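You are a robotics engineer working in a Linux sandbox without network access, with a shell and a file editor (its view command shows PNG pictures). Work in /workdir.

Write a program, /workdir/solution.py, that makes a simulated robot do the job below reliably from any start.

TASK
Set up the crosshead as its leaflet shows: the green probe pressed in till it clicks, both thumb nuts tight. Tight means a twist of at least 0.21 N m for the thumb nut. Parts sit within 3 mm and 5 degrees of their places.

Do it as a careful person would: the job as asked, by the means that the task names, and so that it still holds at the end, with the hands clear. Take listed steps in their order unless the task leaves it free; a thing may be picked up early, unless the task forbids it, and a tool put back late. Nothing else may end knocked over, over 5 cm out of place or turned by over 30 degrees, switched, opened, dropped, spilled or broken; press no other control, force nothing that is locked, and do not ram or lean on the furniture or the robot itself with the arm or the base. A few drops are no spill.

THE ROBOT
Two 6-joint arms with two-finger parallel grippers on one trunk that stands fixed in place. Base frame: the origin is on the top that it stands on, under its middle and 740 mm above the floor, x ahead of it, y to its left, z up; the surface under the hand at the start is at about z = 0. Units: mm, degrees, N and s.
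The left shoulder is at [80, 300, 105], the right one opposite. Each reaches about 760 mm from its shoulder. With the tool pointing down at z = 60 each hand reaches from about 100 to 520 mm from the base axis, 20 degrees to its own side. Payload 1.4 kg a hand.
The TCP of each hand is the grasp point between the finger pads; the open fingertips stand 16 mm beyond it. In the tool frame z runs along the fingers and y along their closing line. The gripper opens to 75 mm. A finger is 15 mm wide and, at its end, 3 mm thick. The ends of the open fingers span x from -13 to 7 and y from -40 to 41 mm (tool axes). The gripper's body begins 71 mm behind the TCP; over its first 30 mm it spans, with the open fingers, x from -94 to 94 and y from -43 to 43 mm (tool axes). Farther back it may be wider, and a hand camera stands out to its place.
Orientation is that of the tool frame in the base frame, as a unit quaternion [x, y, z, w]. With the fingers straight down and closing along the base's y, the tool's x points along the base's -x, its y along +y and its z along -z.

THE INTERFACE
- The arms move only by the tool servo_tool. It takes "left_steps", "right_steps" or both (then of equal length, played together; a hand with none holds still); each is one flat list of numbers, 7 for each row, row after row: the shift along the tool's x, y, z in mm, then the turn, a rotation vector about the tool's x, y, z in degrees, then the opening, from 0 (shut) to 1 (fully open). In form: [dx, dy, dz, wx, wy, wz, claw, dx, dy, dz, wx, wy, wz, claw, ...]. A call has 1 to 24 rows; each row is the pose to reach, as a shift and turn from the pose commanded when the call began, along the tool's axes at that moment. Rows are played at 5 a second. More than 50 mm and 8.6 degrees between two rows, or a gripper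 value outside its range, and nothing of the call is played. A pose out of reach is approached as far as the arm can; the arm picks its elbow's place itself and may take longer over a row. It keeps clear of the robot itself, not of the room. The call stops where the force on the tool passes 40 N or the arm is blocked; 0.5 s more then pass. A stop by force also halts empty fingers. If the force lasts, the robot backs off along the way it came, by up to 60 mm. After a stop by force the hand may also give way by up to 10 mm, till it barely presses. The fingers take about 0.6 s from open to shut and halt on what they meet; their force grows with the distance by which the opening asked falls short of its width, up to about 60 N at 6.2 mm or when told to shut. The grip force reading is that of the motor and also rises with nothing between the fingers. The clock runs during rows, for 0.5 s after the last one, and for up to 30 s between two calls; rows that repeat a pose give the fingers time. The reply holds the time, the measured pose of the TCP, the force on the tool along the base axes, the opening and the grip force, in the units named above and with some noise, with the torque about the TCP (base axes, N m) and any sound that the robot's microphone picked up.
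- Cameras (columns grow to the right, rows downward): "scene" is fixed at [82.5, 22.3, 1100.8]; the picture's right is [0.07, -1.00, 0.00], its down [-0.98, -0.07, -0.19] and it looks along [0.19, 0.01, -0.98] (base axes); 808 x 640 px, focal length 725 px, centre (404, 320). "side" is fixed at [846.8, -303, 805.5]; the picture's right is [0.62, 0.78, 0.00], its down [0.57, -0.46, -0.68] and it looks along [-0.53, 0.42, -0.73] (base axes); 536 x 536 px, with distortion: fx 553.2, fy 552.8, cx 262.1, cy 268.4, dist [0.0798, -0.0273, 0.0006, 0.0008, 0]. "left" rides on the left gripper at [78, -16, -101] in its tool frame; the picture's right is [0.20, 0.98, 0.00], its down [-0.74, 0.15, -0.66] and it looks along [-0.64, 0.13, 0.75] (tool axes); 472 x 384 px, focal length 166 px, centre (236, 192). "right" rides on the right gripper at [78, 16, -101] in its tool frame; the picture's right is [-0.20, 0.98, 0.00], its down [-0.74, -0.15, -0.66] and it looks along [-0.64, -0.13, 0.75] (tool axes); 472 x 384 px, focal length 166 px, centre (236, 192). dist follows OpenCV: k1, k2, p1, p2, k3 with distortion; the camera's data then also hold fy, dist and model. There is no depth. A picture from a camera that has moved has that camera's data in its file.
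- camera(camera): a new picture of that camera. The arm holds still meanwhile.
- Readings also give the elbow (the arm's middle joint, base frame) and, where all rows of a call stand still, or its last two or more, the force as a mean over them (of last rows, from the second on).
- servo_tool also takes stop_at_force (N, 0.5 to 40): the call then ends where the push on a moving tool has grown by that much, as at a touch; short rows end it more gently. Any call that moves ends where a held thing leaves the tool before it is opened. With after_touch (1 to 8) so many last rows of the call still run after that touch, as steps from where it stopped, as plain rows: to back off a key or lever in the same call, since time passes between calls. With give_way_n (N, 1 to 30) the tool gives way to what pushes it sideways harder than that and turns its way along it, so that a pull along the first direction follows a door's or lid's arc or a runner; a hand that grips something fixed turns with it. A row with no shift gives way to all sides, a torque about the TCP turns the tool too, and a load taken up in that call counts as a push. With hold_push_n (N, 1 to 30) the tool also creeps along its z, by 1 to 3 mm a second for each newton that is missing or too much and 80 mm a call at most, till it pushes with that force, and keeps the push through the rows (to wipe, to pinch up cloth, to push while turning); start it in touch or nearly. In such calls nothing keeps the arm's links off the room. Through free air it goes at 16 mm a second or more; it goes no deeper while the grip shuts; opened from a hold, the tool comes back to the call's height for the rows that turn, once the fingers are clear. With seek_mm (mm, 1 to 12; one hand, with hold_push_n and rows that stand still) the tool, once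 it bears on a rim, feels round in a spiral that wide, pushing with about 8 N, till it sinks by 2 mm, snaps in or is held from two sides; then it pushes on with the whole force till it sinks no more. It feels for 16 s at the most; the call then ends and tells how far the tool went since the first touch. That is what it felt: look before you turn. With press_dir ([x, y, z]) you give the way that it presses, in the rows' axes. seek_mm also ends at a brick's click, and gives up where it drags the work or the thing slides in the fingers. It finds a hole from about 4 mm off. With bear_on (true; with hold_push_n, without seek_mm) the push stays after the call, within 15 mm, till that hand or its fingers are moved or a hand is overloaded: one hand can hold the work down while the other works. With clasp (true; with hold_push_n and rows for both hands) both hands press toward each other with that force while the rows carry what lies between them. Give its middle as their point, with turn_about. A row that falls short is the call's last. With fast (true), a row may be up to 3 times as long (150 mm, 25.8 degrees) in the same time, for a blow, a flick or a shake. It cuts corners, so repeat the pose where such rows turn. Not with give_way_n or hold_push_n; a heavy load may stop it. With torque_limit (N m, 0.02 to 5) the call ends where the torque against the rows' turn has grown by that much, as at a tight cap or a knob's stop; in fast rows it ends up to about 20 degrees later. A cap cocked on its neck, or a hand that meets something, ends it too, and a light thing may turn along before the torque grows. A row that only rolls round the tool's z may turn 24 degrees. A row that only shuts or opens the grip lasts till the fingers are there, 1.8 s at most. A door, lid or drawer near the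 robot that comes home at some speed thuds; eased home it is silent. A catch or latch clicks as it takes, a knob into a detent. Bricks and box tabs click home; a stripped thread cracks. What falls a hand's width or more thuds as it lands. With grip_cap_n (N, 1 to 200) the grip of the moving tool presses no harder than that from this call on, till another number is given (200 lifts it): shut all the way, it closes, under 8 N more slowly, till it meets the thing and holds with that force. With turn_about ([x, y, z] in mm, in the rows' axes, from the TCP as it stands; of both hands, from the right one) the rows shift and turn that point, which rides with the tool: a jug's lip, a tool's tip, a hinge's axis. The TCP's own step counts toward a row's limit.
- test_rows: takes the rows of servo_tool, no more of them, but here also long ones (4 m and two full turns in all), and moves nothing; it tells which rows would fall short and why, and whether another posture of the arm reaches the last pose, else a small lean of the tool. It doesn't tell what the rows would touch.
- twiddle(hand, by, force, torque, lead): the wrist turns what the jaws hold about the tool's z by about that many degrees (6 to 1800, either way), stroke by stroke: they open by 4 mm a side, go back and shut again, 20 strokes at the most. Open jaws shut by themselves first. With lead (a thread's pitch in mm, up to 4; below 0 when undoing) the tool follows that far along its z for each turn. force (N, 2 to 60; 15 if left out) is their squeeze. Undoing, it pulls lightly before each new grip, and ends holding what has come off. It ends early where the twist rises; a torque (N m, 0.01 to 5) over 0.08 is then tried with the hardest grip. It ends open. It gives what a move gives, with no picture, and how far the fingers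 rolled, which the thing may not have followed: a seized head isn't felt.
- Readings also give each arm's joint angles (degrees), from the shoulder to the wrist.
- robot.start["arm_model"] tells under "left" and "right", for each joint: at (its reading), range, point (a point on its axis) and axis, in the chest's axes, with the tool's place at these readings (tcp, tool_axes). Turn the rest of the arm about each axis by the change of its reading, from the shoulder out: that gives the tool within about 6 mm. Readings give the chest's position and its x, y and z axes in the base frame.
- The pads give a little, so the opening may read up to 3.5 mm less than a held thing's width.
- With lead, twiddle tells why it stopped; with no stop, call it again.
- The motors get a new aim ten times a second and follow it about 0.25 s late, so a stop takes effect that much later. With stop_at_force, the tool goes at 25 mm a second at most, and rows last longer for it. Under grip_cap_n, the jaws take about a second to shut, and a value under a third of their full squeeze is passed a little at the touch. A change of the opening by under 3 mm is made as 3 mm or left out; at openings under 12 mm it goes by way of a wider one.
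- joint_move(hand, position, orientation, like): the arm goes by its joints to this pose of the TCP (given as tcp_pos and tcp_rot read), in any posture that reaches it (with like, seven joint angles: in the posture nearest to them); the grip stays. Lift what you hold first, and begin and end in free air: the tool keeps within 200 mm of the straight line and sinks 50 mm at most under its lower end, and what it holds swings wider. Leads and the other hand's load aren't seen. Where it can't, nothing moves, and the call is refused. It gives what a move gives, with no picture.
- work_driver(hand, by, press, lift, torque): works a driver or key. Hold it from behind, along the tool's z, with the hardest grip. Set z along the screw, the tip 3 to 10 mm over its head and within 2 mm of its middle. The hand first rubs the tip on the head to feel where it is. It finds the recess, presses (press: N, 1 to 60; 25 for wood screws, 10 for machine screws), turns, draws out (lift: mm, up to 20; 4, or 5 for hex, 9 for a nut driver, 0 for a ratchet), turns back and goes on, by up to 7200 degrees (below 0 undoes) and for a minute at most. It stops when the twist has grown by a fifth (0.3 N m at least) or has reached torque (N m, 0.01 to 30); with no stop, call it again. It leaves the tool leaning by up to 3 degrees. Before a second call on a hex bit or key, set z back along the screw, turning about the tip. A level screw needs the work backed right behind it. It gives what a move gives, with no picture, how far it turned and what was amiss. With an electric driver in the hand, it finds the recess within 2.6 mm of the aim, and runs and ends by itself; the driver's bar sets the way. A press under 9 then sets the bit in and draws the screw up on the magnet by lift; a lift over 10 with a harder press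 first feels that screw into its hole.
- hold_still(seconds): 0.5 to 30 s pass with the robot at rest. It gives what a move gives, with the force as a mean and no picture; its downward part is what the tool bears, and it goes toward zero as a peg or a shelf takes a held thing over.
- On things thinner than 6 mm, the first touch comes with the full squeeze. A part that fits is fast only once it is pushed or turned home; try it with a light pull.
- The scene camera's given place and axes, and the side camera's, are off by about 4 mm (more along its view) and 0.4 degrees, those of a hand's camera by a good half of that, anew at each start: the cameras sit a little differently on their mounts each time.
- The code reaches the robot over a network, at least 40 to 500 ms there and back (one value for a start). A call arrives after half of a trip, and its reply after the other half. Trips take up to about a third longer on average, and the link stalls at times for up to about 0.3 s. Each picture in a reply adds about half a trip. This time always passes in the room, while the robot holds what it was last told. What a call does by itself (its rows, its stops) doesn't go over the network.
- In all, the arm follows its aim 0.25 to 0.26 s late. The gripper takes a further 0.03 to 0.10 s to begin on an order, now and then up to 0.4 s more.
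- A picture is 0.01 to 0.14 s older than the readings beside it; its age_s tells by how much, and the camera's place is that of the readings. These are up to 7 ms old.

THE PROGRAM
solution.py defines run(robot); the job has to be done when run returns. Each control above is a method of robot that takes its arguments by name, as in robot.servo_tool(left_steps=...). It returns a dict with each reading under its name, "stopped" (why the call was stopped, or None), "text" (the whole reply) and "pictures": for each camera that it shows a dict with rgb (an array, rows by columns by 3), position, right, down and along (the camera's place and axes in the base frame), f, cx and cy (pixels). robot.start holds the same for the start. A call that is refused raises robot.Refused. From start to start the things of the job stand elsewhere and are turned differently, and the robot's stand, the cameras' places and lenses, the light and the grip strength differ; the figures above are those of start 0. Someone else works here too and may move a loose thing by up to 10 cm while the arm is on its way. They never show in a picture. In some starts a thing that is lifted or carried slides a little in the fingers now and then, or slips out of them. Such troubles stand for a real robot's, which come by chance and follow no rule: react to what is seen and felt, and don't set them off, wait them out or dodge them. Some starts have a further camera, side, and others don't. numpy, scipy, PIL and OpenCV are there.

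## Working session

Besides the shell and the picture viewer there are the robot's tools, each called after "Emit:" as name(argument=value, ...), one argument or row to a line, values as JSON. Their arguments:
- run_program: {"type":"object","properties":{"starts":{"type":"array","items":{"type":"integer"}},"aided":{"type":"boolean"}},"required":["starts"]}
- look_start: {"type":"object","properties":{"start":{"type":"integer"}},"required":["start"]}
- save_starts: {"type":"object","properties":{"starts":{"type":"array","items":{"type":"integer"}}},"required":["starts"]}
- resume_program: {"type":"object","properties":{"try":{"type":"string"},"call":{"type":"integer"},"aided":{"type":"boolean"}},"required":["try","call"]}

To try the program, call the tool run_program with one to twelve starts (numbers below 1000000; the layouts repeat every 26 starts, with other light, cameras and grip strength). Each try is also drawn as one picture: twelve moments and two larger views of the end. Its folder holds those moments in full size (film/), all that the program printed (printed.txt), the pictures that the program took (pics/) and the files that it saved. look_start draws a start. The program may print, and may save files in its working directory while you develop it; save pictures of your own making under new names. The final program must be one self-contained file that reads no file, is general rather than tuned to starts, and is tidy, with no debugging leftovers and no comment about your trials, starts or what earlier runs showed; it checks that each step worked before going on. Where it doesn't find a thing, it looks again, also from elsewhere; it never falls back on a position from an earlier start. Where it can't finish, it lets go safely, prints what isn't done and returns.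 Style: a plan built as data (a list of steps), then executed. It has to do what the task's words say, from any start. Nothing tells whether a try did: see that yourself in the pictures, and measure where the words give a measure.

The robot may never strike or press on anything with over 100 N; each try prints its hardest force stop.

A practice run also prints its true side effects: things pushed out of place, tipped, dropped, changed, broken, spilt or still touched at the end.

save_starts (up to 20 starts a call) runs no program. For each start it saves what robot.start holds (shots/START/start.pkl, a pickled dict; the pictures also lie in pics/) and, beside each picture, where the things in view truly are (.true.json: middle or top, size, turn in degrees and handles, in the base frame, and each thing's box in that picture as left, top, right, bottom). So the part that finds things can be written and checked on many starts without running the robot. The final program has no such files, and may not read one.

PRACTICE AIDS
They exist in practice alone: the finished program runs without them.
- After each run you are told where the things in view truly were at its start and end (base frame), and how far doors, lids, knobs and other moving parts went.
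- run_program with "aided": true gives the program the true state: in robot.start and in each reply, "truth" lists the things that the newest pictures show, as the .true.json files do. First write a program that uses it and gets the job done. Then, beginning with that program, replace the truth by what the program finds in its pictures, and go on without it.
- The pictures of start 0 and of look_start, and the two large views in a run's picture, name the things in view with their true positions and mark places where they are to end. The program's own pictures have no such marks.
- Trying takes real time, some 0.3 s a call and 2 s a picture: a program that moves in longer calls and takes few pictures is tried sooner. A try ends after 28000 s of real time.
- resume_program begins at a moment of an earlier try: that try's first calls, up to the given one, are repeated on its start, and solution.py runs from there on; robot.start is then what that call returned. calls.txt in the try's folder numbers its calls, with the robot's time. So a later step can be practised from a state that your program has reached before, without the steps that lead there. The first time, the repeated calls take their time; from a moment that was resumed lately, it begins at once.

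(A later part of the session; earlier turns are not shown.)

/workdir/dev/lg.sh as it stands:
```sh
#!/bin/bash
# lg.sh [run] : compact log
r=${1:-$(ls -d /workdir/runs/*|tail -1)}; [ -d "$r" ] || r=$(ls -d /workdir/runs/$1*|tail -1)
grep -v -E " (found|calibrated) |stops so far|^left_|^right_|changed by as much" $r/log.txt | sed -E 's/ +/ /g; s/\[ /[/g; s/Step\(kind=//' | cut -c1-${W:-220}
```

View /workdir/tmp/a.png

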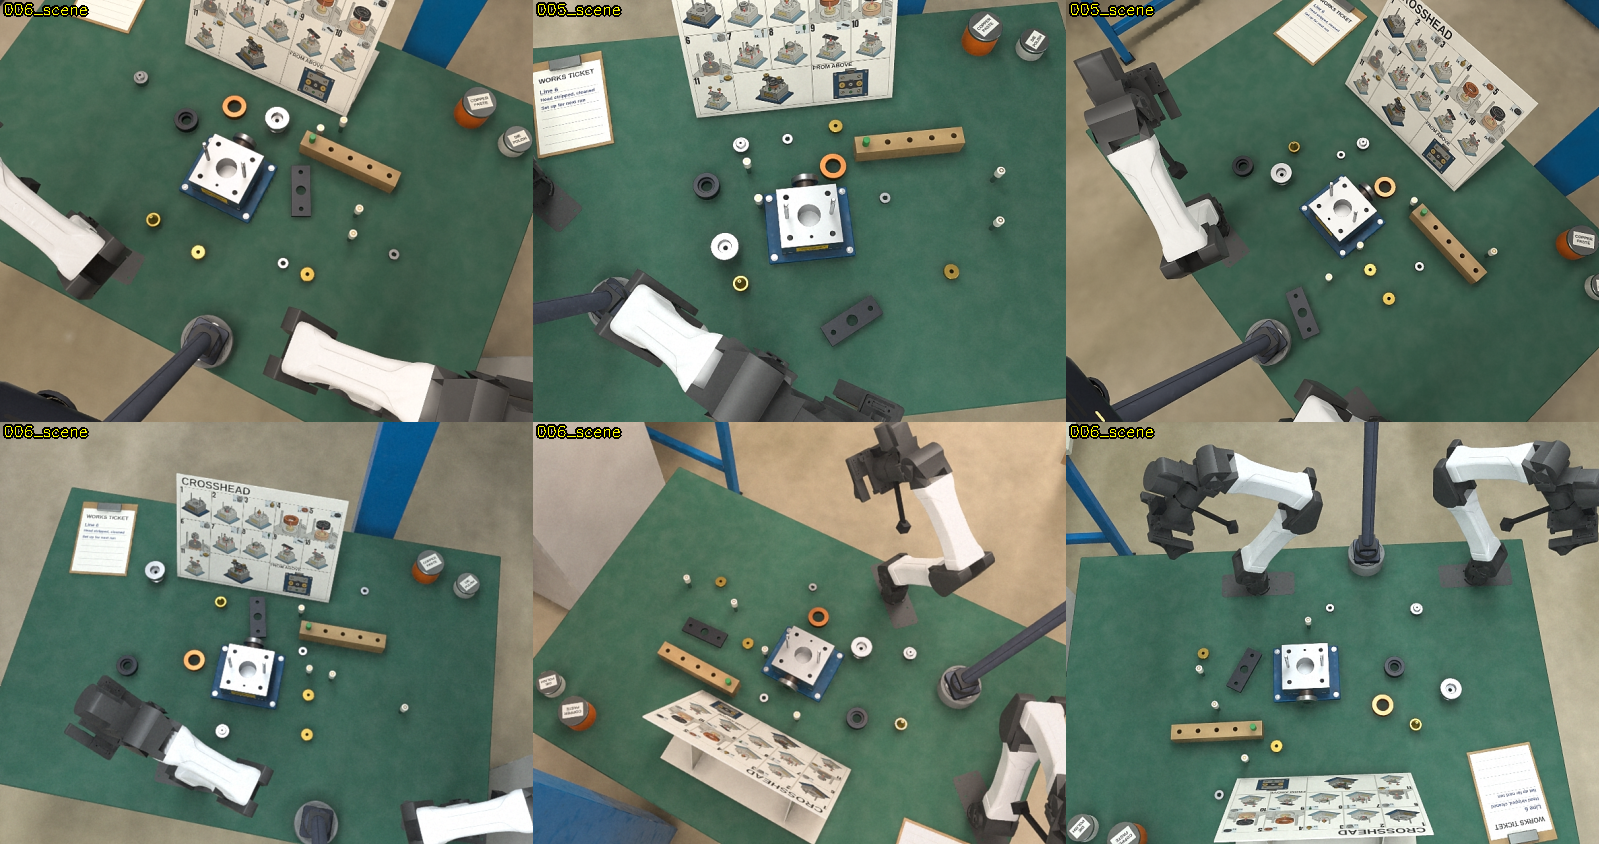

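```bash
cd /workdir/dev; grep -E "swept left|calibrated left|TROUBLE|STOPPED|hold|locate" ../runs/034_start11/log.txt | sed -E 's/ +/ /g; s/\[ /[/g' | cut -c1-210 | awk '$1<8 || ($1>24 && $1<48) || ($1>100 && $1<116)'
```

```text
1 t6 swept left [-75.88 -35.23 88.19 83.28 89.79 -1.11] [0.68 0.03 0.01 0.92 0.41 0.91] [-2.15 2.32 1.29] False
5 t19 STOPPED stopped in row 22 (left hand): the arm was blocked; the commanded pose is now the measured one
5 t19 swept left [0.04 -14.69 56.85 -29.94 90.97 0.94] [0.53 0.14 -0.11 0.43 0.13 0.66] [2.88 1.97 -0.32] False
5 t19 TROUBLE the left arm fell short: stopped in row 22 (left hand): the arm was blocked; the commanded pose is now the measured one
7 t25 swept left [-75.71 -35.15 88.28 83.99 89.8 -1.7 ] [1.03 0.09 -0.2 0.64 0.12 2.16] [-2.74 0.13 -1.06] False
25 t68 #6 locate block agree 0.89 n 209
28 t80 swept left [52.9 7. 83.12 40.49 84.19 -2.35] [0.13 0.32 0.04 0.18 0.02 -0.33] [-0.7 4.93 -2.35] False
29 t80 #7 locate block agree 0.17 n 182
29 t80 #8 locate block agree 0.78 n 227
29 t80 calibrated left True [-2.92 2.83 0.89 4.23 -3.32 -2.22] [-0.04 1.51 0.8 -0.31 -1.15 0. ] [23.04 4.26 5.21 -0.2 0.72 0.73] [77.34 -16.98 -97.42]
30 t85 swept left [84.85 36.91 46.95 78.25 143.85 79.67] [0.29 0.41 -0.16 -0.01 0.16 0.25] [3.18 2.68 1.38] False
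31 t85 #9 locate block agree 0.29 n 227
31 t85 #10 locate block agree 0.97 n 216
31 t85 calibrated left True [-1.6 1.5 1.92 5.34 -1.84 -1.09] [-0.46 0.41 0.37 1.01 0.91 -0.1 ] [32.69 4.45 4.44 -0.55 0.65 0.4 ] [77.65 -16.96 -97.17]
32 t91 swept left [41.06 32.66 46.5 74.57 44.11 -75. ] [-0.19 0.24 0.19 6.2 -0.45 -0.15] [18.75 -13.4 8.32] False
32 t91 TROUBLE the left arm fell short: it was held back
36 t101 swept left [-75.22 -34.52 87.29 83.9 90.04 -0.02] [-0.09 -0.39 0.57 2.3 0.09 0.47] [-0.08 2.55 2.46] False
41 t122 swept left [85.23 39.91 44.6 80.58 141.57 80.59] [0.33 0.33 -1.05 0.86 0.12 0.21] [0.06 6.02 -3.68] False
42 t122 #11 locate block agree 0.98 n 235
42 t122 calibrated left True [-1.92 1.35 2.26 5.28 -2.09 -1.36] [-0.39 -0.55 0.56 0.75 0.38 -0.22] [31.93 1.87 3.77 -0.7 0.38 0.48] [77.58 -16.88 -96.46]
43 t126 swept left [73.92 -3.84 100.09 27.33 101.13 8.71] [-0.22 -0.4 0.36 -0.36 -0.41 -0.57] [-1.66 2.5 -1.67] False
44 t126 #12 locate block agree 0.90 n 265
44 t126 calibrated left True [-1.85 2.02 1.05 5.8 -2.44 -0.37] [0.04 -0.44 1.57 0.01 0.67 -0.56] [34.21 9.07 3.72 0.14 0.18 0.46] [77.55 -16.89 -96.49]
45 t129 swept left [47.5 6.64 86.98 42.99 53.89 -42.53] [-0.25 0.25 -0.21 0.3 -0.34 -0.16] [-1.21 0.56 0.87] False
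46 t129 #13 locate block agree 0.95 n 246
46 t129 calibrated left True [-1.52 1.17 1. 6.3 -2.13 0.35] [0.03 -0.21 1.24 0.25 0.18 -0.4 ] [37.38 10.73 -0.41 1.03 -0.05 0.38] [77.23 -16.53 -96.8 ]
47 t132 swept left [68.98 18.82 60.5 60.09 106.78 22.71] [0.12 0.09 -0.31 0.29 0.1 0.11] [-0.78 0.23 -1.43] False
101 t208 #28 locate block agree 0.91 n 170
102 t208 hold guider left 20.54 tilt -33 [-3.58 0. 16.03] 80 -185 bank 0.00
106 t226 swept left [6.72 47.08 48.79 73.92 58.94 81.93] [-0.14 0. -0.25 6.65 -0.34 -0.02] [17.02 -8.61 -0.94] False
106 t226 TROUBLE the left arm fell short: it was held back
109 t233 swept left [-74.83 -35.13 86.6 83.87 88.66 -1.23] [-0.15 -0.18 1.66 2.33 1.56 0.54] [3.39 -0.27 7.15] False
112 t238 hold guider left 20.54 tilt -33 [-3.58 0. 16.03] 80 -185 bank 0.00
114 t252 swept left [6.08 47.15 50.7 74.09 59.74 82.78] [-0.04 0.57 -1.86 8.37 -0.45 -0.05] [13.67 -1.39 -11.42] False
114 t252 TROUBLE the left arm fell short: it was held back
```

```bash
cd /workdir/dev; W=130 ./lg.sh /workdir/runs/034_start7 | awk '$1>=440 && $1<=546' | grep -v -E " sank | above |locate block" | head -70
```

```text
440 t632 #154 inspect collar agree 0.83 n 48
440 t632 verified collar 0.83 48 0.33 [0.83 0.83 0.21 0.31 0.22 0.17 0.11 0.12]
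440 t632 STATE 19 call 440
440 t632 hold nut left 3.56 tilt 10 [-0.69 0. 6.46] -20 -15 bank -0.00
441 t635 swept left [20.9 36.49 57.01 74.1 90.51 2.9 ] [-0.16 0.51 -0.89 0.76 -0.08 -0.04] [0.94 2.29 0.38] False
442 t635 #155 locate nut agree 0.91 n 57
442 t635 sighted nut [405.23 104.36 -1.68] [404.76 104.99 -0.01] 0.88
443 t637 swept left [29.84 31.14 82.46 54.45 91.59 11.77] [0.21 -0.62 0.18 0.01 0.18 0.31] [0.86 -0.5 -1.92] False
444 t637 #156 locate nut agree 0.98 n 60
444 t637 sighted nut [404.19 103.73 0.96] [405. 103.55 0.02] 0.94
447 t642 at grasp [0.03 -0.51 -0.9 0.03 0.09 -0.36] [-0.3 0.4 0.3]
448 t643 shut 28.90 51.40 [-0.01 -0.44 0.01 0.02 0.12 -0.36] [0.41 0.04 0.9 ]
450 t644 TRUTH thumb nut [418. 95. 24.] 1
450 t644 #157 grip nut agree 0.89 n 56
451 t647 swept left [11.49 4.8 85.11 78.58 89.79 -1.08] [-0.16 -0.64 0.09 -0.28 -0.27 -0.17] [-0.86 1.34 -0.12] True
452 t647 TRUTH thumb nut [347. 242. 168.] 1
452 t647 #160 grip nut agree 0.95 n 60
454 t649 TRUTH thumb nut [347. 243. 160.] 0
457 t653 peck [-0.04 3.43 -0.75] [-2.01 1.15 -4.38 -0.27 -0.7 -0.03]
459 t654 TRUTH thumb nut [349. 246. 157.] 1
459 t654 stopped at [-0.18 4.13 10.03] [0.32 -0.31]
459 t654 #163 grip nut agree 0.93 n 60
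459 t654 slid [-0.97 4.04 0.72]
464 t660 peck [-0.14 0.16 -0.83] [-1.04 0.03 -2.63 -0.02 -0.36 0.02]
466 t662 TRUTH thumb nut [348. 242. 154.] 0
466 t662 stopped at [-0.9 -1.03 9.75] [0.21 -0.19]
466 t662 #165 grip nut agree 0.87 n 60
466 t662 slid [-2.29 -1.16 0.67]
472 t668 peck [0.4 0.59 2.99] [-0.7 -0.16 -5.26 -0.03 -0.32 -0.01]
474 t669 TRUTH thumb nut [351. 244. 157.] 2
474 t669 stopped at [-0.21 0.58 13.42] [0.34 0.07]
474 t669 #167 grip nut agree 0.85 n 54
474 t669 slid [2.75 0.87 0.75]
477 t673 peck [0.85 0.14 0.9 ] [1.14 -0.51 -1.96 0.07 0.27 -0.01]
479 t675 stopped at [1.82 2.23 8.72] [-0.1 0.12]
479 t675 #169 grip nut agree 0.89 n 61
479 t675 slid [-0.24 2.11 0.7 ]
484 t680 peck [-1.31 0.55 -0.9 ] [-0.02 -0.57 -1.55 0.1 -0.02 0.01]
486 t682 stopped at [-1.8 -0.74 9.87] [0.12 0.32]
486 t682 #171 grip nut agree 0.91 n 55
486 t682 slid [-2.52 -1. 0.69]
490 t686 peck [-0.33 0.86 2.89] [-0.84 0.07 -5.78 -0.05 -0.41 0.02]
492 t688 stopped at [-0.49 1.46 15.19] [-0.04 0.05]
492 t688 #173 grip nut agree 0.90 n 55
492 t688 slid [-0.25 1.48 5.04]
498 t694 peck [0.18 -1.44 4.59] [-0.85 -0.43 -7.04 0.06 -0.44 0.01]
500 t696 TRUTH thumb nut [349. 240. 157.] 2
500 t696 stopped at [-0.47 -3.01 12.8 ] [0.04 0.03]
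500 t696 #175 grip nut agree 0.94 n 53
500 t696 slid [1.97 -2.7 0.69]
504 t700 peck [3.08 -0.06 1.13] [-0.91 0.06 -3.88 -0.04 -0.39 0.03]
506 t702 stopped at [4.11 0.31 9.75] [-0.17 -0. ]
506 t702 #177 grip nut agree 0.93 n 60
506 t702 slid [3.14 0.36 0.67]
513 t709 peck [-3.58 0.49 0.96] [-1.99 0.12 -5.24 -0.14 -0.72 0.02]
515 t710 TRUTH thumb nut [345. 244. 157.] 2
515 t710 stopped at [-4.56 0.8 11.11] [-0.14 0.19]
515 t710 #179 grip nut agree 0.93 n 59
515 t710 slid [-4.06 0.86 0.71]
520 t716 peck [1.79 1.23 1.36] [-1.2 0.33 -4.31 -0.17 -0.46 -0. ]
522 t717 stopped at [1.66 2.4 10.21] [-0.12 0.09]
522 t717 #181 grip nut agree 0.89 n 61
522 t717 slid [1.27 2.32 0.71]
526 t722 peck [-1.85 -2.12 0.66] [-0.47 0.22 -3.25 -0.08 -0.23 0.01]
528 t723 stopped at [-2.49 -1.22 11.19] [-0.12 -0.21]
528 t723 #183 grip nut agree 0.90 n 59
528 t723 slid [-1.93 -1.12 0.69]
532 t728 peck [3.3 -1.71 1.12] [-0.86 0.34 -4.07 -0.07 -0.32 0.02]
534 t730 stopped at [4.3 0.84 12.83] [0.5 -0.3]
534 t730 #185 grip nut agree 0.87 n 63
```

```bash
cd /workdir; wc -l src/*.py; cat src/a_*.py src/b_*.py
```

```text
  117 src/a_geometry.py
  145 src/b_shapes.py
  164 src/c_sight.py
  127 src/d_kinematics.py
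  260 src/e_arm.py
  152 src/f_survey.py
  141 src/g_planning.py
  167 src/h_work.py
  606 src/i_job.py
   45 src/z_plan.py
 1924 total
"""Sets up the extrusion crosshead as its leaflet shows.

Units are mm, degrees, N and s. A pose is a 4 x 4 matrix in the base frame.
"""
import contextlib
import functools
import itertools
import re
from dataclasses import dataclass, field

import cv2
import numpy as np
from scipy.optimize import least_squares
from scipy.spatial.transform import Rotation

# ---------------------------------------------------------------- geometry

UP = np.array([0.0, 0.0, 1.0])
norm = np.linalg.norm


def unit(v):
    return v / np.maximum(norm(v, axis=-1, keepdims=True), 1e-9)


def about(axis, degrees):
    """Rotation matrices about a coordinate axis (0, 1 or 2), for one angle or many."""
    a = np.radians(degrees)
    i, j = (axis + 1) % 3, (axis + 2) % 3
    R = np.zeros(np.shape(a) + (3, 3))
    R[..., axis, axis] = 1
    R[..., i, i] = R[..., j, j] = np.cos(a)
    R[..., j, i] = np.sin(a)
    R[..., i, j] = -np.sin(a)
    return R


def pose(R=np.eye(3), p=(0, 0, 0)):
    T = np.zeros(np.broadcast_shapes(np.shape(R)[:-2], np.shape(p)[:-1]) + (4, 4))
    T[..., :3, :3], T[..., :3, 3], T[..., 3, 3] = R, p, 1
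    return T


def inverse(T):
    return np.linalg.inv(T)


def carry(T, points):
    return np.asarray(points, float) @ T[:3, :3].T + T[:3, 3]


def twist(d):
    """The pose of a shift and a rotation vector in degrees."""
    return pose(cv2.Rodrigues(np.radians(np.asarray(d[3:6], float)))[0], d[:3])


def untwist(T):
    turn = Rotation.from_matrix(T[..., :3, :3]).as_rotvec(degrees=True)
    return np.concatenate([T[..., :3, 3], turn], -1)


def shifted(T, shift):
    return pose(T[:3, :3], T[:3, 3] + shift)


def raised(T, height):
    return pose(p=height * UP) @ T


def turned(T, rotation, point):
    """T turned by a rotation of the base frame about a point."""
    return pose(rotation @ T[:3, :3], point + rotation @ (T[:3, 3] - point))


def between(A, B, share):
    return A @ twist(untwist(inverse(A) @ B) * share)


def aligning(a, b):
    """The smallest rotation that takes direction a to direction b."""
    axis = np.cross(a, b)
    return cv2.Rodrigues(unit(axis) * np.arctan2(norm(axis), a @ b))[0]


def level(T):
    """T stood upright about its origin."""
    return pose(aligning(T[:3, 2], UP) @ T[:3, :3], T[:3, 3])


def wrap(degrees):
    return (degrees + 180) % 360 - 180


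def angle(a, b):
    return float(np.degrees(np.arctan2(norm(np.cross(a, b)), a @ b)))


def to_segment(points, a, b):
    share = np.clip(((points - a) * (b - a)).sum(-1) / ((b - a) ** 2).sum(-1), 0, 1)
    return norm(points - a - share[..., None] * (b - a), axis=-1)


def bearing(v):
    return float(np.degrees(np.arctan2(v[1], v[0])))


def flat(x, y, yaw=0.0, z=0.0):
    return pose(about(2, yaw), (x, y, z))


def spokes(count):
    a = np.arange(count) * 2 * np.pi / count
    return np.stack([np.cos(a), np.sin(a), 0 * a], 1)


def lattice(xs, ys, zs):
    return np.array(list(itertools.product(xs, ys, zs)), float)
# ---------------------------------------------------------------- shapes


@dataclass
class Shape:
    """A solid made of upright cones and boxes, with the edges by which it is seen.

    A rim's or an outline's last number tells whether the picture is brighter
    outside it (1), inside it (-1) or either (0).
    """

    cones: tuple = ()     # x, y, z0, z1, r0, r1
    boxes: tuple = ()     # x, y, z0, z1, half x, half y
    bores: tuple = ()     # x, y, z0, z1, r
    rims: tuple = ()      # x, y, z, r, contrast
    outlines: tuple = ()  # z, half x, half y, contrast
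    flanks: tuple = ()    # z0, z1, r0, r1
    spacing: float = 2.5

    def __post_init__(self):
        edges = [(np.zeros((0, 3)), np.zeros((0, 3)), 0)]
        for x, y, z, r, contrast in self.rims:
            out = spokes(int(np.clip(6.3 * r / self.spacing, 10, 48)))
            edges.append(((x, y, z) + r * out, np.cross(UP, out), contrast))
        for z, a, b, contrast in self.outlines:
            for out, half, length in zip(spokes(4), (a, b, a, b), (b, a, b, a)):
                along = np.cross(UP, out)
                s = np.linspace(2 - length, length - 2, int(length / self.spacing))[:, None]
                edges.append((z * UP + half * out + s * along, along + 0 * s, contrast))
        self.points = np.vstack([e[0] for e in edges])
        self.tangents = np.vstack([e[1] for e in edges])
        self.contrasts = np.concatenate([np.full(len(e[0]), e[2]) for e in edges])
        self.radius = max([np.hypot(c[0], c[1]) + max(c[4:]) for c in self.cones]
                          + [np.hypot(abs(b[0]) + b[4], abs(b[1]) + b[5]) for b in self.boxes])
        self.height = max(s[3] for s in (*self.cones, *self.boxes))
        self.middle, self.reach = UP * self.height / 2, np.hypot(self.radius, self.height / 2)
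        self.hull = np.vstack(
            [(x, y, z) + r * spokes(8) for x, y, z0, z1, r0, r1 in self.cones for z, r in ((z0, r0), (z1, r1))]
            + [list(itertools.product(x + np.linspace(-a, a, 7), (y - b, y, y + b), (z0, z1)))
               for x, y, z0, z1, a, b in self.boxes])

    def distance(self, points):
        """How far points of the shape's frame lie outside it."""
        x, y, z = np.moveaxis(points, -1, 0)
        d = np.full(x.shape, 1e3)
        for cx, cy, z0, z1, r0, r1 in self.cones:
            r = r0 + (r1 - r0) * np.clip((z - z0) / (z1 - z0), 0, 1)
            d = np.minimum(d, corner(np.hypot(x - cx, y - cy) - r, np.maximum(z0 - z, z - z1)))
        for cx, cy, z0, z1, a, b in self.boxes:
            side = corner(np.abs(x - cx) - a, np.abs(y - cy) - b)
            d = np.minimum(d, corner(side, np.maximum(z0 - z, z - z1)))
        for cx, cy, z0, z1, r in self.bores:
            d = np.maximum(d, -np.maximum(np.hypot(x - cx, y - cy) - r, np.maximum(z0 - z, z - z1)))
        return d

    def edges(self, eye):
        """Edge points, their tangents and contrasts, as seen from a point of the shape's frame."""
        points, tangents = [self.points], [self.tangents]
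        for z0, z1, r0, r1 in self.flanks:
            slope = (r1 - r0) / (z1 - z0)
            cosine = (r0 + slope * (eye[2] - z0)) / max(np.hypot(eye[0], eye[1]), 1e-6)
            if abs(cosine) >= 1:
                continue
            s = np.linspace(1, z1 - z0 - 1, max(2, int(1.3 * (z1 - z0) / self.spacing)))[:, None]
            for sign in (1, -1):
                out = about(2, bearing(eye) + sign * np.degrees(np.arccos(cosine)))[:, 0]
                points.append((r0 + slope * s) * out + (z0 + s) * UP)
                tangents.append(unit(UP + slope * out) + 0 * s)
        points = np.vstack(points)
        return points, np.vstack(tangents), np.r_[self.contrasts, np.zeros(len(points) - len(self.points))]


def corner(a, b):
    return np.hypot(np.maximum(a, 0), np.maximum(b, 0)) + np.minimum(np.maximum(a, b), 0)


def turned_shape(steps, bores=(), rims=(), flanks=(), spacing=2.0):
    """A shape of revolution: steps are (z0, z1, r0, r1), bores (z0, z1, r), rims (z, r)."""
    return Shape(cones=[(0, 0, *s) for s in steps], bores=[(0, 0, *b) for b in bores],
                 rims=[(0, 0, z, r, 0) for z, r in rims], flanks=flanks, spacing=spacing)


TOP = 70.0
STUD_TOP = TOP + 80
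HEATER_HOLES = [(40, 40), (40, -40), (-40, 40), (-40, -40)]
STUDS = [(0, 42), (0, -42)]
PROBE_HOLE = (-42, 0)

BLOCK = Shape(
    cones=[(x, y, TOP, STUD_TOP, 4, 4) for x, y in STUDS],
    boxes=[(0, 0, 0, 10, 73, 85.3), (0, 0, 0, TOP, 58, 58), (75, 0, 12, TOP - 2, 17, 26)],
    bores=[(0, 0, TOP - 30, TOP + 1, 21.7), (*PROBE_HOLE, TOP - 26, TOP + 1, 2.6)]
    + [(x, y, TOP - 38, TOP + 1, 5) for x, y in HEATER_HOLES],
    rims=[(0, 0, TOP, 21.7, 1), (*PROBE_HOLE, TOP, 2.56, 1)]
    + [(x, y, TOP, 4.92, 1) for x, y in HEATER_HOLES],
    outlines=[(TOP, 58, 58, -1), (10, 73, 85.3, 0)])

SHAPES = {
    "sleeve": turned_shape([(0, 30, 21, 21), (30, 40, 27, 27)], [(29, 41, 12.5)], [(39.3, 27), (40, 13.1)]),
    "guider": turned_shape([(0, 10, 12, 12), (10, 20, 15, 15), (20, 43, 11.1, 2.9)], [],
                           [(0.6, 11.6), (10.8, 14.4), (20.2, 14.8), (20.8, 10.9), (43, 3.1)],
                           [(0, 10, 12, 12), (10, 20, 14.7, 14.7), (20, 43, 11.1, 3)]),
    "ring": turned_shape([(0, 16, 27, 27)], [(-1, 17, 15.6)], [(0.4, 26.8), (0.2, 15.7), (15.5, 26.9), (16, 15.9)],
                         [(0, 16, 26.7, 26.7)]),
    "carrier": turned_shape([(0, 5, 15, 15), (5, 22, 27, 27)], [(-1, 23, 11.5), (12, 23, 16.5)],
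                            [(5.7, 26.3), (21.7, 26.7), (21.7, 16.3)], [(5, 22, 26.6, 26.6)]),
    "die": turned_shape([(0, 17, 16, 16), (17, 26, 9, 9)], [], [(17, 16), (26, 8.6), (26, 2.3)]),
    "heater": turned_shape([(0, 37, 4.8, 4.8), (37, 58, 8, 8)], [], [(0.8, 4.7), (37.9, 8), (57.4, 8.1), (58.4, 4.5)],
                           [(1, 37, 4.85, 4.85), (38, 57, 8, 8)], 1.5),
    "probe": turned_shape([(0, 2, 1.1, 2.3), (2, 24, 2.3, 2.3), (24, 46, 6.8, 6.8)], [], [(0, 1.1), (24.1, 6.8), (46, 6.8)],
                          [(2, 24, 2.25, 2.25), (24, 46, 6.9, 6.9)], 1.5),
    "plate": Shape(boxes=[(0, 0, 0, 10, 58, 21)], bores=[(0, 0, -1, 11, 10.5), (42, 0, -1, 11, 4.6), (-42, 0, -1, 11, 4.6)],
                   rims=[(0, 0, 10, 10.5, 0), (42, 0, 10, 4.6, 0), (-42, 0, 10, 4.6, 0)],
                   outlines=[(10, 58, 21, 0), (0, 58, 21, 0)]),
    "collar": turned_shape([(0, 9, 11, 11)], [(-1, 10, 4.4)], [(8.8, 11), (9, 4.4)], spacing=1.5),
    "nut": turned_shape([(0, 4, 8, 8), (4, 14, 15, 15)], [(-1, 15, 4)], [(5.5, 14), (13.7, 14.5), (14.5, 3.9)],
                        [(4, 13, 14.5, 14.5)]),
}

RACK = Shape(boxes=[(0, 0, 0, 46, 20, 108)])
POST = turned_shape([(0, 45, 50, 50), (45, 1000, 30, 30)])
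ARM_BASE = turned_shape([(0, 135, 45, 45)])
LEAFLET = Shape(boxes=[(2, 0, 0, 328, 2, 210), (70, 0, 0, 220, 70, 200)])


@dataclass(eq=False)
class Thing:
    kind: str
    shape: Shape
    T: np.ndarray
    fixed: bool = False

    @property
    def place(self):
        return self.T[:3, 3]


def clearance(spheres, things):
    """For each set of spheres (x, y, z, r) the least gap to the table and the things, 40 at most."""
    centres, radii = spheres[..., :3].reshape(-1, 3), spheres[..., 3].ravel()
    gap = np.minimum(centres[:, 2] - radii, 40)
    for thing in things:
        near = norm(centres - carry(thing.T, thing.shape.middle), axis=1) < thing.shape.reach + radii + 40
        gap[near] = np.minimum(gap[near], thing.shape.distance(carry(inverse(thing.T), centres[near])) - radii[near])
    return gap.reshape(spheres.shape[:-1]).min(-1)
```

```bash
cd /workdir; cat src/c_*.py src/d_*.py
```

```text
# ---------------------------------------------------------------- pictures


def sample(image, uv, mode=cv2.INTER_LINEAR):
    """The image's values at an array of pixel positions."""
    shape = uv.shape[:-1]
    uv = uv.reshape(-1, 2).astype(np.float32)
    grid = np.resize(uv, (len(uv) // 1024 + 1, 1024, 2))
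    values = cv2.remap(image, grid, None, mode, borderMode=cv2.BORDER_REPLICATE)
    return values.reshape((-1,) + image.shape[2:])[:len(uv)].reshape(shape + image.shape[2:])


def camera_pose(picture):
    u, _, v = np.linalg.svd(np.array([picture[k] for k in ("right", "down", "along")], float).T)
    return pose(u @ v, picture["position"])


class View:
    """A picture, the best known pose of its camera, and the solids that hide part of it."""

    def __init__(self, picture, T, hiders=()):
        self.T, self.hiders = T, list(hiders)
        self.focal = np.array([picture["f"], picture.get("fy", picture["f"])])
        self.centre = np.array([picture["cx"], picture["cy"]]) - 0.5
        rgb = np.asarray(picture["rgb"], np.float32)
        if picture.get("dist") is not None:
            K = np.array([[self.focal[0], 0, self.centre[0]], [0, self.focal[1], self.centre[1]], [0, 0, 1]])
            rgb = cv2.undistort(rgb, K, np.array(picture["dist"], float))
        self.rgb = cv2.GaussianBlur(rgb, (0, 0), 0.6)
        r, g, b = np.moveaxis(self.rgb, -1, 0)
        self.tones = np.dstack([(r + g + b) / 3, 1.3 * (r - g), 0.6 * (r + g) - 1.2 * b])
        self.size = np.array(rgb.shape[1::-1])

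    def pixels(self, points):
        """Pixel positions of points of the camera's frame."""
        return self.centre + self.focal * points[..., :2] / np.maximum(points[..., 2:], 1)

    def project(self, points):
        return self.pixels(carry(inverse(self.T), points))

    def inside(self, uv, border=3):
        return ((uv > border) & (uv < self.size - 1 - border)).all(-1)

    def on_level(self, uv, z):
        """Where the rays through pixels meet a level plane."""
        rays = np.concatenate([(uv - self.centre) / self.focal, np.ones_like(uv[..., :1])], -1) @ self.T[:3, :3].T
        return self.T[:3, 3] + rays * (z - self.T[2, 3]) / np.minimum(rays[..., 2:], -1e-3)

    def hidden(self, points, solids, margin):
        """Which points of the base frame lie behind one of the solids, given as (shape, pose)."""
        eye = self.T[:3, 3]
        rays, length = unit(eye - points), norm(eye - points, axis=1)
        found = np.zeros(len(points), bool)
        for shape, T in solids:
            middle, reach = carry(T, shape.middle), shape.reach + max(margin, 0)
            along = ((middle - points) * rays).sum(1)
            near = (norm(middle - points - along[:, None] * rays, axis=1) < reach) & (along > -reach) & ~found
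            if near.any():
                s = along[near, None] + np.arange(-reach, reach, 2.0)
                d = shape.distance(carry(inverse(T), points[near, None] + s[..., None] * rays[near, None]))
                found[near] = ((d < np.minimum(margin, s / 3 - 0.7)) & (s > 0) & (s < length[near, None] - 20)).any(1)
        return found


@dataclass
class Fit:
    """Where a shape and its pivot were seen, and how well its edges agreed with the picture."""

    T: np.ndarray
    pivot: np.ndarray
    agreement: float
    count: int
    information: np.ndarray


class Outline:
    """The edges of a shape that a view should show if the shape stood near a pose."""

    def __init__(self, view, shape, T, others=()):
        points, tangents, contrasts = shape.edges(carry(inverse(T), view.T[:3, 3]))
        placed = carry(T, points)
        seen = view.inside(view.project(placed)) & ~view.hidden(placed, [(shape, T)], -0.3)
        seen &= ~view.hidden(placed, [*view.hiders, *others], 1.5)
        self.view, self.points, self.tangents, self.contrasts = view, points[seen], tangents[seen], contrasts[seen]

    def at(self, T):
        """Pixel positions and normals of the edges, for one pose of the shape or many."""
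        M = inverse(self.view.T) @ T
        R = np.swapaxes(M[..., :3, :3], -1, -2)
        points = self.points @ R + M[..., None, :3, 3]
        uv = self.view.pixels(points)
        along = unit(self.view.pixels(points + 0.1 * self.tangents @ R) - uv)
        return uv, np.stack([-along[..., 1], along[..., 0]], -1)

    def strength(self, step):
        """Edge strength of steps in tone across the edges (first axis: the edges)."""
        contrast = self.contrasts.reshape((-1,) + (1,) * (step.ndim - 2))
        return np.where(contrast == 0, norm(step, axis=-1), contrast * step[..., 0])

    def scores(self, poses, blur):
        """How well each pose lays the edges on steps of the picture, from 0 to 1."""
        tones = cv2.GaussianBlur(self.view.tones, (0, 0), blur)
        uv, normal = (np.swapaxes(a, 0, 1) for a in self.at(poses))
        along = normal[..., ::-1] * (1, -1)
        across, beside = (sample(tones, uv + blur * d) - sample(tones, uv - blur * d) for d in (normal, along))
        return np.tanh(np.maximum(self.strength(across) - norm(beside, axis=-1), 0) / 18).mean(0)

    def measure(self, T, reach):
        """For each edge point the offset of the nearest clear step, and whether there is one."""
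        uv, normal = self.at(T)
        s = np.arange(-reach - 1, reach + 1.01, 0.5)
        tones = sample(self.view.tones, uv[:, None] + normal[:, None] * s[:, None], cv2.INTER_CUBIC)
        g, s = self.strength(tones[:, 2:] - tones[:, :-2]), s[2:-2]
        before, peak, after = g[:, :-2], g[:, 1:-1], g[:, 2:]
        merit = np.where((peak >= before) & (peak > after), np.minimum(peak, 12 + 0.3 * peak), 0)
        i, k = np.arange(len(g)), (merit * np.exp(-(s / reach) ** 2)).argmax(1)
        before, peak, after = before[i, k], peak[i, k], after[i, k]
        offset = s[k] + 0.25 * np.clip((before - after) / np.minimum(before - 2 * peak + after, -1e-6), -1, 1)
        return uv + normal * offset[:, None], normal, np.where(merit[i, k] > 4, np.minimum(peak / 15, 1), 0)


def fit_shape(view, shape, T, spread, pivot=None, start=None, others=(), reaches=(3, 2, 1.5, 1.5)):
    """Fits a shape's edges to a view.

    The shape is expected at T, give or take `spread` along and about the axes of `pivot`.
    """
    pivot = T if pivot is None else pivot
    tail, spread = inverse(pivot) @ T, np.maximum(spread, 1e-3)
    x = np.zeros(6) if start is None else untwist(inverse(pivot) @ start @ inverse(tail))
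    outline = Outline(view, shape, pivot @ twist(x) @ tail, others)
    if len(outline.points) < 12:
        return Fit(T, pivot, 0.0, 0, np.zeros((6, 6)))
    for reach in reaches:
        target, normal, weight = outline.measure(pivot @ twist(x) @ tail, reach)
        for scale in (reach / 2, reach / 3, reach / 4):
            poses = np.array([pivot @ twist(x + d) @ tail for d in np.vstack([np.zeros(6), 0.01 * np.eye(6)])])
            errors = ((outline.at(poses)[0] - target) * normal).sum(-1)
            error, J = errors[0], (errors[1:] - errors[0]).T / 0.01
            w = weight / (1 + (error / scale) ** 2) ** 2
            information = J.T @ (w[:, None] * J)
            x = x - np.linalg.solve(information + np.diag(spread ** -2.0), J.T @ (w * error) + x / spread ** 2)
    agreement = float(np.mean(np.sqrt(weight) * (np.abs(error) < 0.7)))
    return Fit(pivot @ twist(x) @ tail, pivot @ twist(x), agreement, len(error), information)


def shifts(T, span, step, yaws=(0,), plane=np.eye(4)):
    """Poses round T, shifted along the x and y axes of a plane."""
    offsets = np.arange(-span, span + 0.1, step)
    turns = pose(about(2, np.array(yaws, float)) @ T[:3, :3], T[:3, 3])
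    return (pose(p=lattice(offsets, offsets, [0]) @ plane[:3, :3].T)[:, None] @ turns).reshape(-1, 4, 4)


def search_shape(view, shape, T, spread, guesses, blur=1.2, tries=3, **options):
    """Fits a shape from the best few of many guessed poses."""
    outline = Outline(view, shape, T, options.get("others", ()))
    if len(outline.points) < 12:
        return Fit(T, T, 0.0, 0, np.zeros((6, 6)))
    scores, middles = outline.scores(guesses, blur), view.project(guesses[:, :3, 3])
    fits = []
    for _ in range(tries):
        best = scores.argmax()
        fits.append(fit_shape(view, shape, T, spread, start=guesses[best], **options))
        scores[norm(middles - middles[best], axis=1) < 2.5 * blur] = -1
    return max(fits, key=lambda f: f.agreement * min(1, f.count / (0.7 * len(outline.points))))
# ---------------------------------------------------------------- the arm's build

SHOULDER_OUT, UPPER_ARM, FOREARM, WRIST = 20.0, 264.0, np.array([-60.0, 0.0, 245.0]), 74.0
HAND = np.array([44.05, 0.0, 166.3])
OPENING = 75.0
MOVING_JOINTS = [0, 1, 3, 4, 5, 6]


class Chain:
    """Forward and inverse kinematics of one arm, for one posture or many."""

    def __init__(self, start, side):
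        model = start["arm_model"][side]
        self.sign = float(np.sign(model["axis"][0][2]))
        self.base = np.round([*model["point"][0][:2], start["chest position"][2]])
        self.low, self.high = np.array(model["range"])[MOVING_JOINTS].T

    def links(self, q):
        """The shoulder, elbow and wrist points and the tool's pose."""
        q = np.moveaxis(np.asarray(q, float), -1, 0)
        turn = about(2, self.sign * q[0])
        shoulder = self.base + SHOULDER_OUT * turn[..., 0]
        elbow = shoulder + UPPER_ARM * (turn @ about(1, q[1]))[..., 2]
        wrist = elbow + turn @ about(1, q[1] + q[2]) @ FOREARM
        pitched = turn @ about(1, q[1] + q[2] + q[3])
        R = pitched @ about(0, self.sign * (q[4] - 90)) @ about(2, self.sign * q[5])
        return shoulder, elbow, wrist, pose(R, wrist + WRIST * pitched[..., 2] + R @ HAND)

    def forward(self, q):
        return self.links(q)[3]

    def backward(self, T):
        """The joint angles for a tool pose; NaN where the arm is too short."""
        R = T[..., :3, :3]
        x, y, z = np.moveaxis(T[..., :3, 3] - R @ HAND - self.base, -1, 0)
        turn = np.degrees(np.arctan2(y, x))
        M = about(2, -turn) @ R
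        yaw = np.degrees(np.arcsin(np.clip(-M[..., 1, 2], -1, 1)))
        pitch = (np.degrees(np.arctan2(M[..., 0, 2], M[..., 2, 2])) + 45) % 360 - 45
        rest = about(0, -yaw) @ about(1, -pitch) @ M
        roll = np.degrees(np.arctan2(rest[..., 1, 0], rest[..., 0, 0]))
        out = np.hypot(x, y) - SHOULDER_OUT - WRIST * np.sin(np.radians(pitch))
        up = z - WRIST * np.cos(np.radians(pitch))
        fore = norm(FOREARM)
        cosine = (out ** 2 + up ** 2 - UPPER_ARM ** 2 - fore ** 2) / (2 * UPPER_ARM * fore)
        bend = np.arccos(np.where(np.abs(cosine) < 1, cosine, np.nan))
        lean = np.degrees(np.arctan2(out, up) - np.arctan2(fore * np.sin(bend), UPPER_ARM + fore * np.cos(bend)))
        elbow = np.degrees(bend + np.arctan2(-FOREARM[0], FOREARM[2]))
        return np.stack([self.sign * turn, lean, elbow, pitch - lean - elbow,
                         90 + self.sign * yaw, self.sign * roll], -1)

    def slack(self, q):
        """Degrees left to the nearest end of a joint's range or to a straight elbow."""
        room = np.minimum(np.minimum(q - self.low, self.high - q).min(-1), (q[..., 2] - 16) / 3)
        return np.where(np.isnan(room), -90.0, room)

    def self_gap(self, q):
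        """Roughly how far the hand keeps from where the robot would halt it for its own or the parked arm."""
        shoulder, elbow, wrist, T = self.links(q)
        neighbour = self.base[:2] * (1, -1)
        gaps = [norm(wrist[..., :2] - neighbour, axis=-1) - 130]
        for x, y, z, radius in ((80, 18 * self.sign, -138, 41), (-34, 0, -82, 97)):
            centre = (T @ (x, y, z, 1))[..., :3]
            gaps += [to_segment(centre, shoulder, elbow) - radius - 35,
                     to_segment(centre, self.base * (1, 1, 0), self.base) - radius - 33,
                     norm(centre[..., :2], axis=-1) - radius, norm(centre[..., :2] - neighbour, axis=-1) - radius - 50]
        return np.min(gaps, 0)


TIP = 16.0
FINGER = np.array([(-66, -94, 13, 38), (-52, -94, 12, 30), (-40, -62, 11, 22), (-20, -38, 9, 14),
                   (0, -20, 7.5, 7.5), (TIP, -6, 6.5, 3)])  # z, back edge, front edge, thickness
FINGER_EDGES = [((5.6, 2.7, 16), (6.1, 7.4, -12), 12), ((-5.2, 0, 16), (-19.2, 0, 0), 8),
                ((-19.2, 0, 0), (-26.9, 0, -12), 5), ((5.6, 0, 16), (5.6, 2.7, 16), 2), ((5.6, 0, 16), (-5.2, 0, 16), 4)]


class Jaws:
    """The palm and the fingers at some opening, as a shape in the tool's frame."""

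    middle, reach = np.array([-35.0, 0.0, -45.0]), 110.0

    def __init__(self, opening):
        self.half = opening / 2

    @staticmethod
    def profile(z):
        return [np.interp(z, FINGER[:, 0], FINGER[:, k]) for k in (1, 2, 3)]

    def distance(self, points):
        x, y, z = np.moveaxis(points, -1, 0)
        back, front, thickness = self.profile(z)
        out = np.abs(y) - self.half
        across = np.where(z < FINGER[0, 0], np.abs(y) - 45, np.maximum(-out, out - thickness))
        return np.maximum.reduce([0.75 * (back - x), x - front, across, z - TIP, -100 - z])

    def spheres(self, camera_side):
        """Spheres (x, y, z, r) that hold the whole hand with its camera."""
        found = [(x, y, -86, 25) for x in (-76, -42, -8) for y in (-27, 0, 27)]
        found += [(6, y, -76, 12) for y in (-30, -10, 10, 30)]
        found += [(-44, 0, -120, 38), (-44, 0, -160, 42), (74, 16 * camera_side, -105, 28)]
        found += [(x, 0.2 * x * camera_side, -114, 12) for x in (12, 30, 48)]
        for z in (14.5, 11, 6, 0, -7, -15, -25, -37, -51):
            back, front, thickness = self.profile(z)
            r = thickness / 2
            found += [(x, side * (self.half + r), z, r + (14.5 - z) / 20)
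                      for x in np.linspace(back + r, front - r, 5) for side in (1, -1)]
        return np.array(found, float)


class Fingertips(Jaws):
    """The fingers' outline near their ends, as the hand's camera sees it."""

    def distance(self, points):
        return np.full(points.shape[:-1], 1e3)

    def edges(self, eye):
        points, tangents = [], []
        for (a, b, count), side in itertools.product(FINGER_EDGES, (1, -1)):
            a, b = (np.add((a, b), (0, self.half, 0)) * (1, side, 1))
            points.append(a + (np.arange(count)[:, None] + 0.5) / count * (b - a))
            tangents += [unit(b - a)] * count
        return np.vstack(points), np.array(tangents), np.zeros(len(tangents))


def tool_turn(tilt, heading):
    """The tool's axes with a level closing line, the fingers leaning by `tilt` toward `heading`."""
    return about(2, heading) @ about(1, 180 - np.asarray(tilt, float))
```

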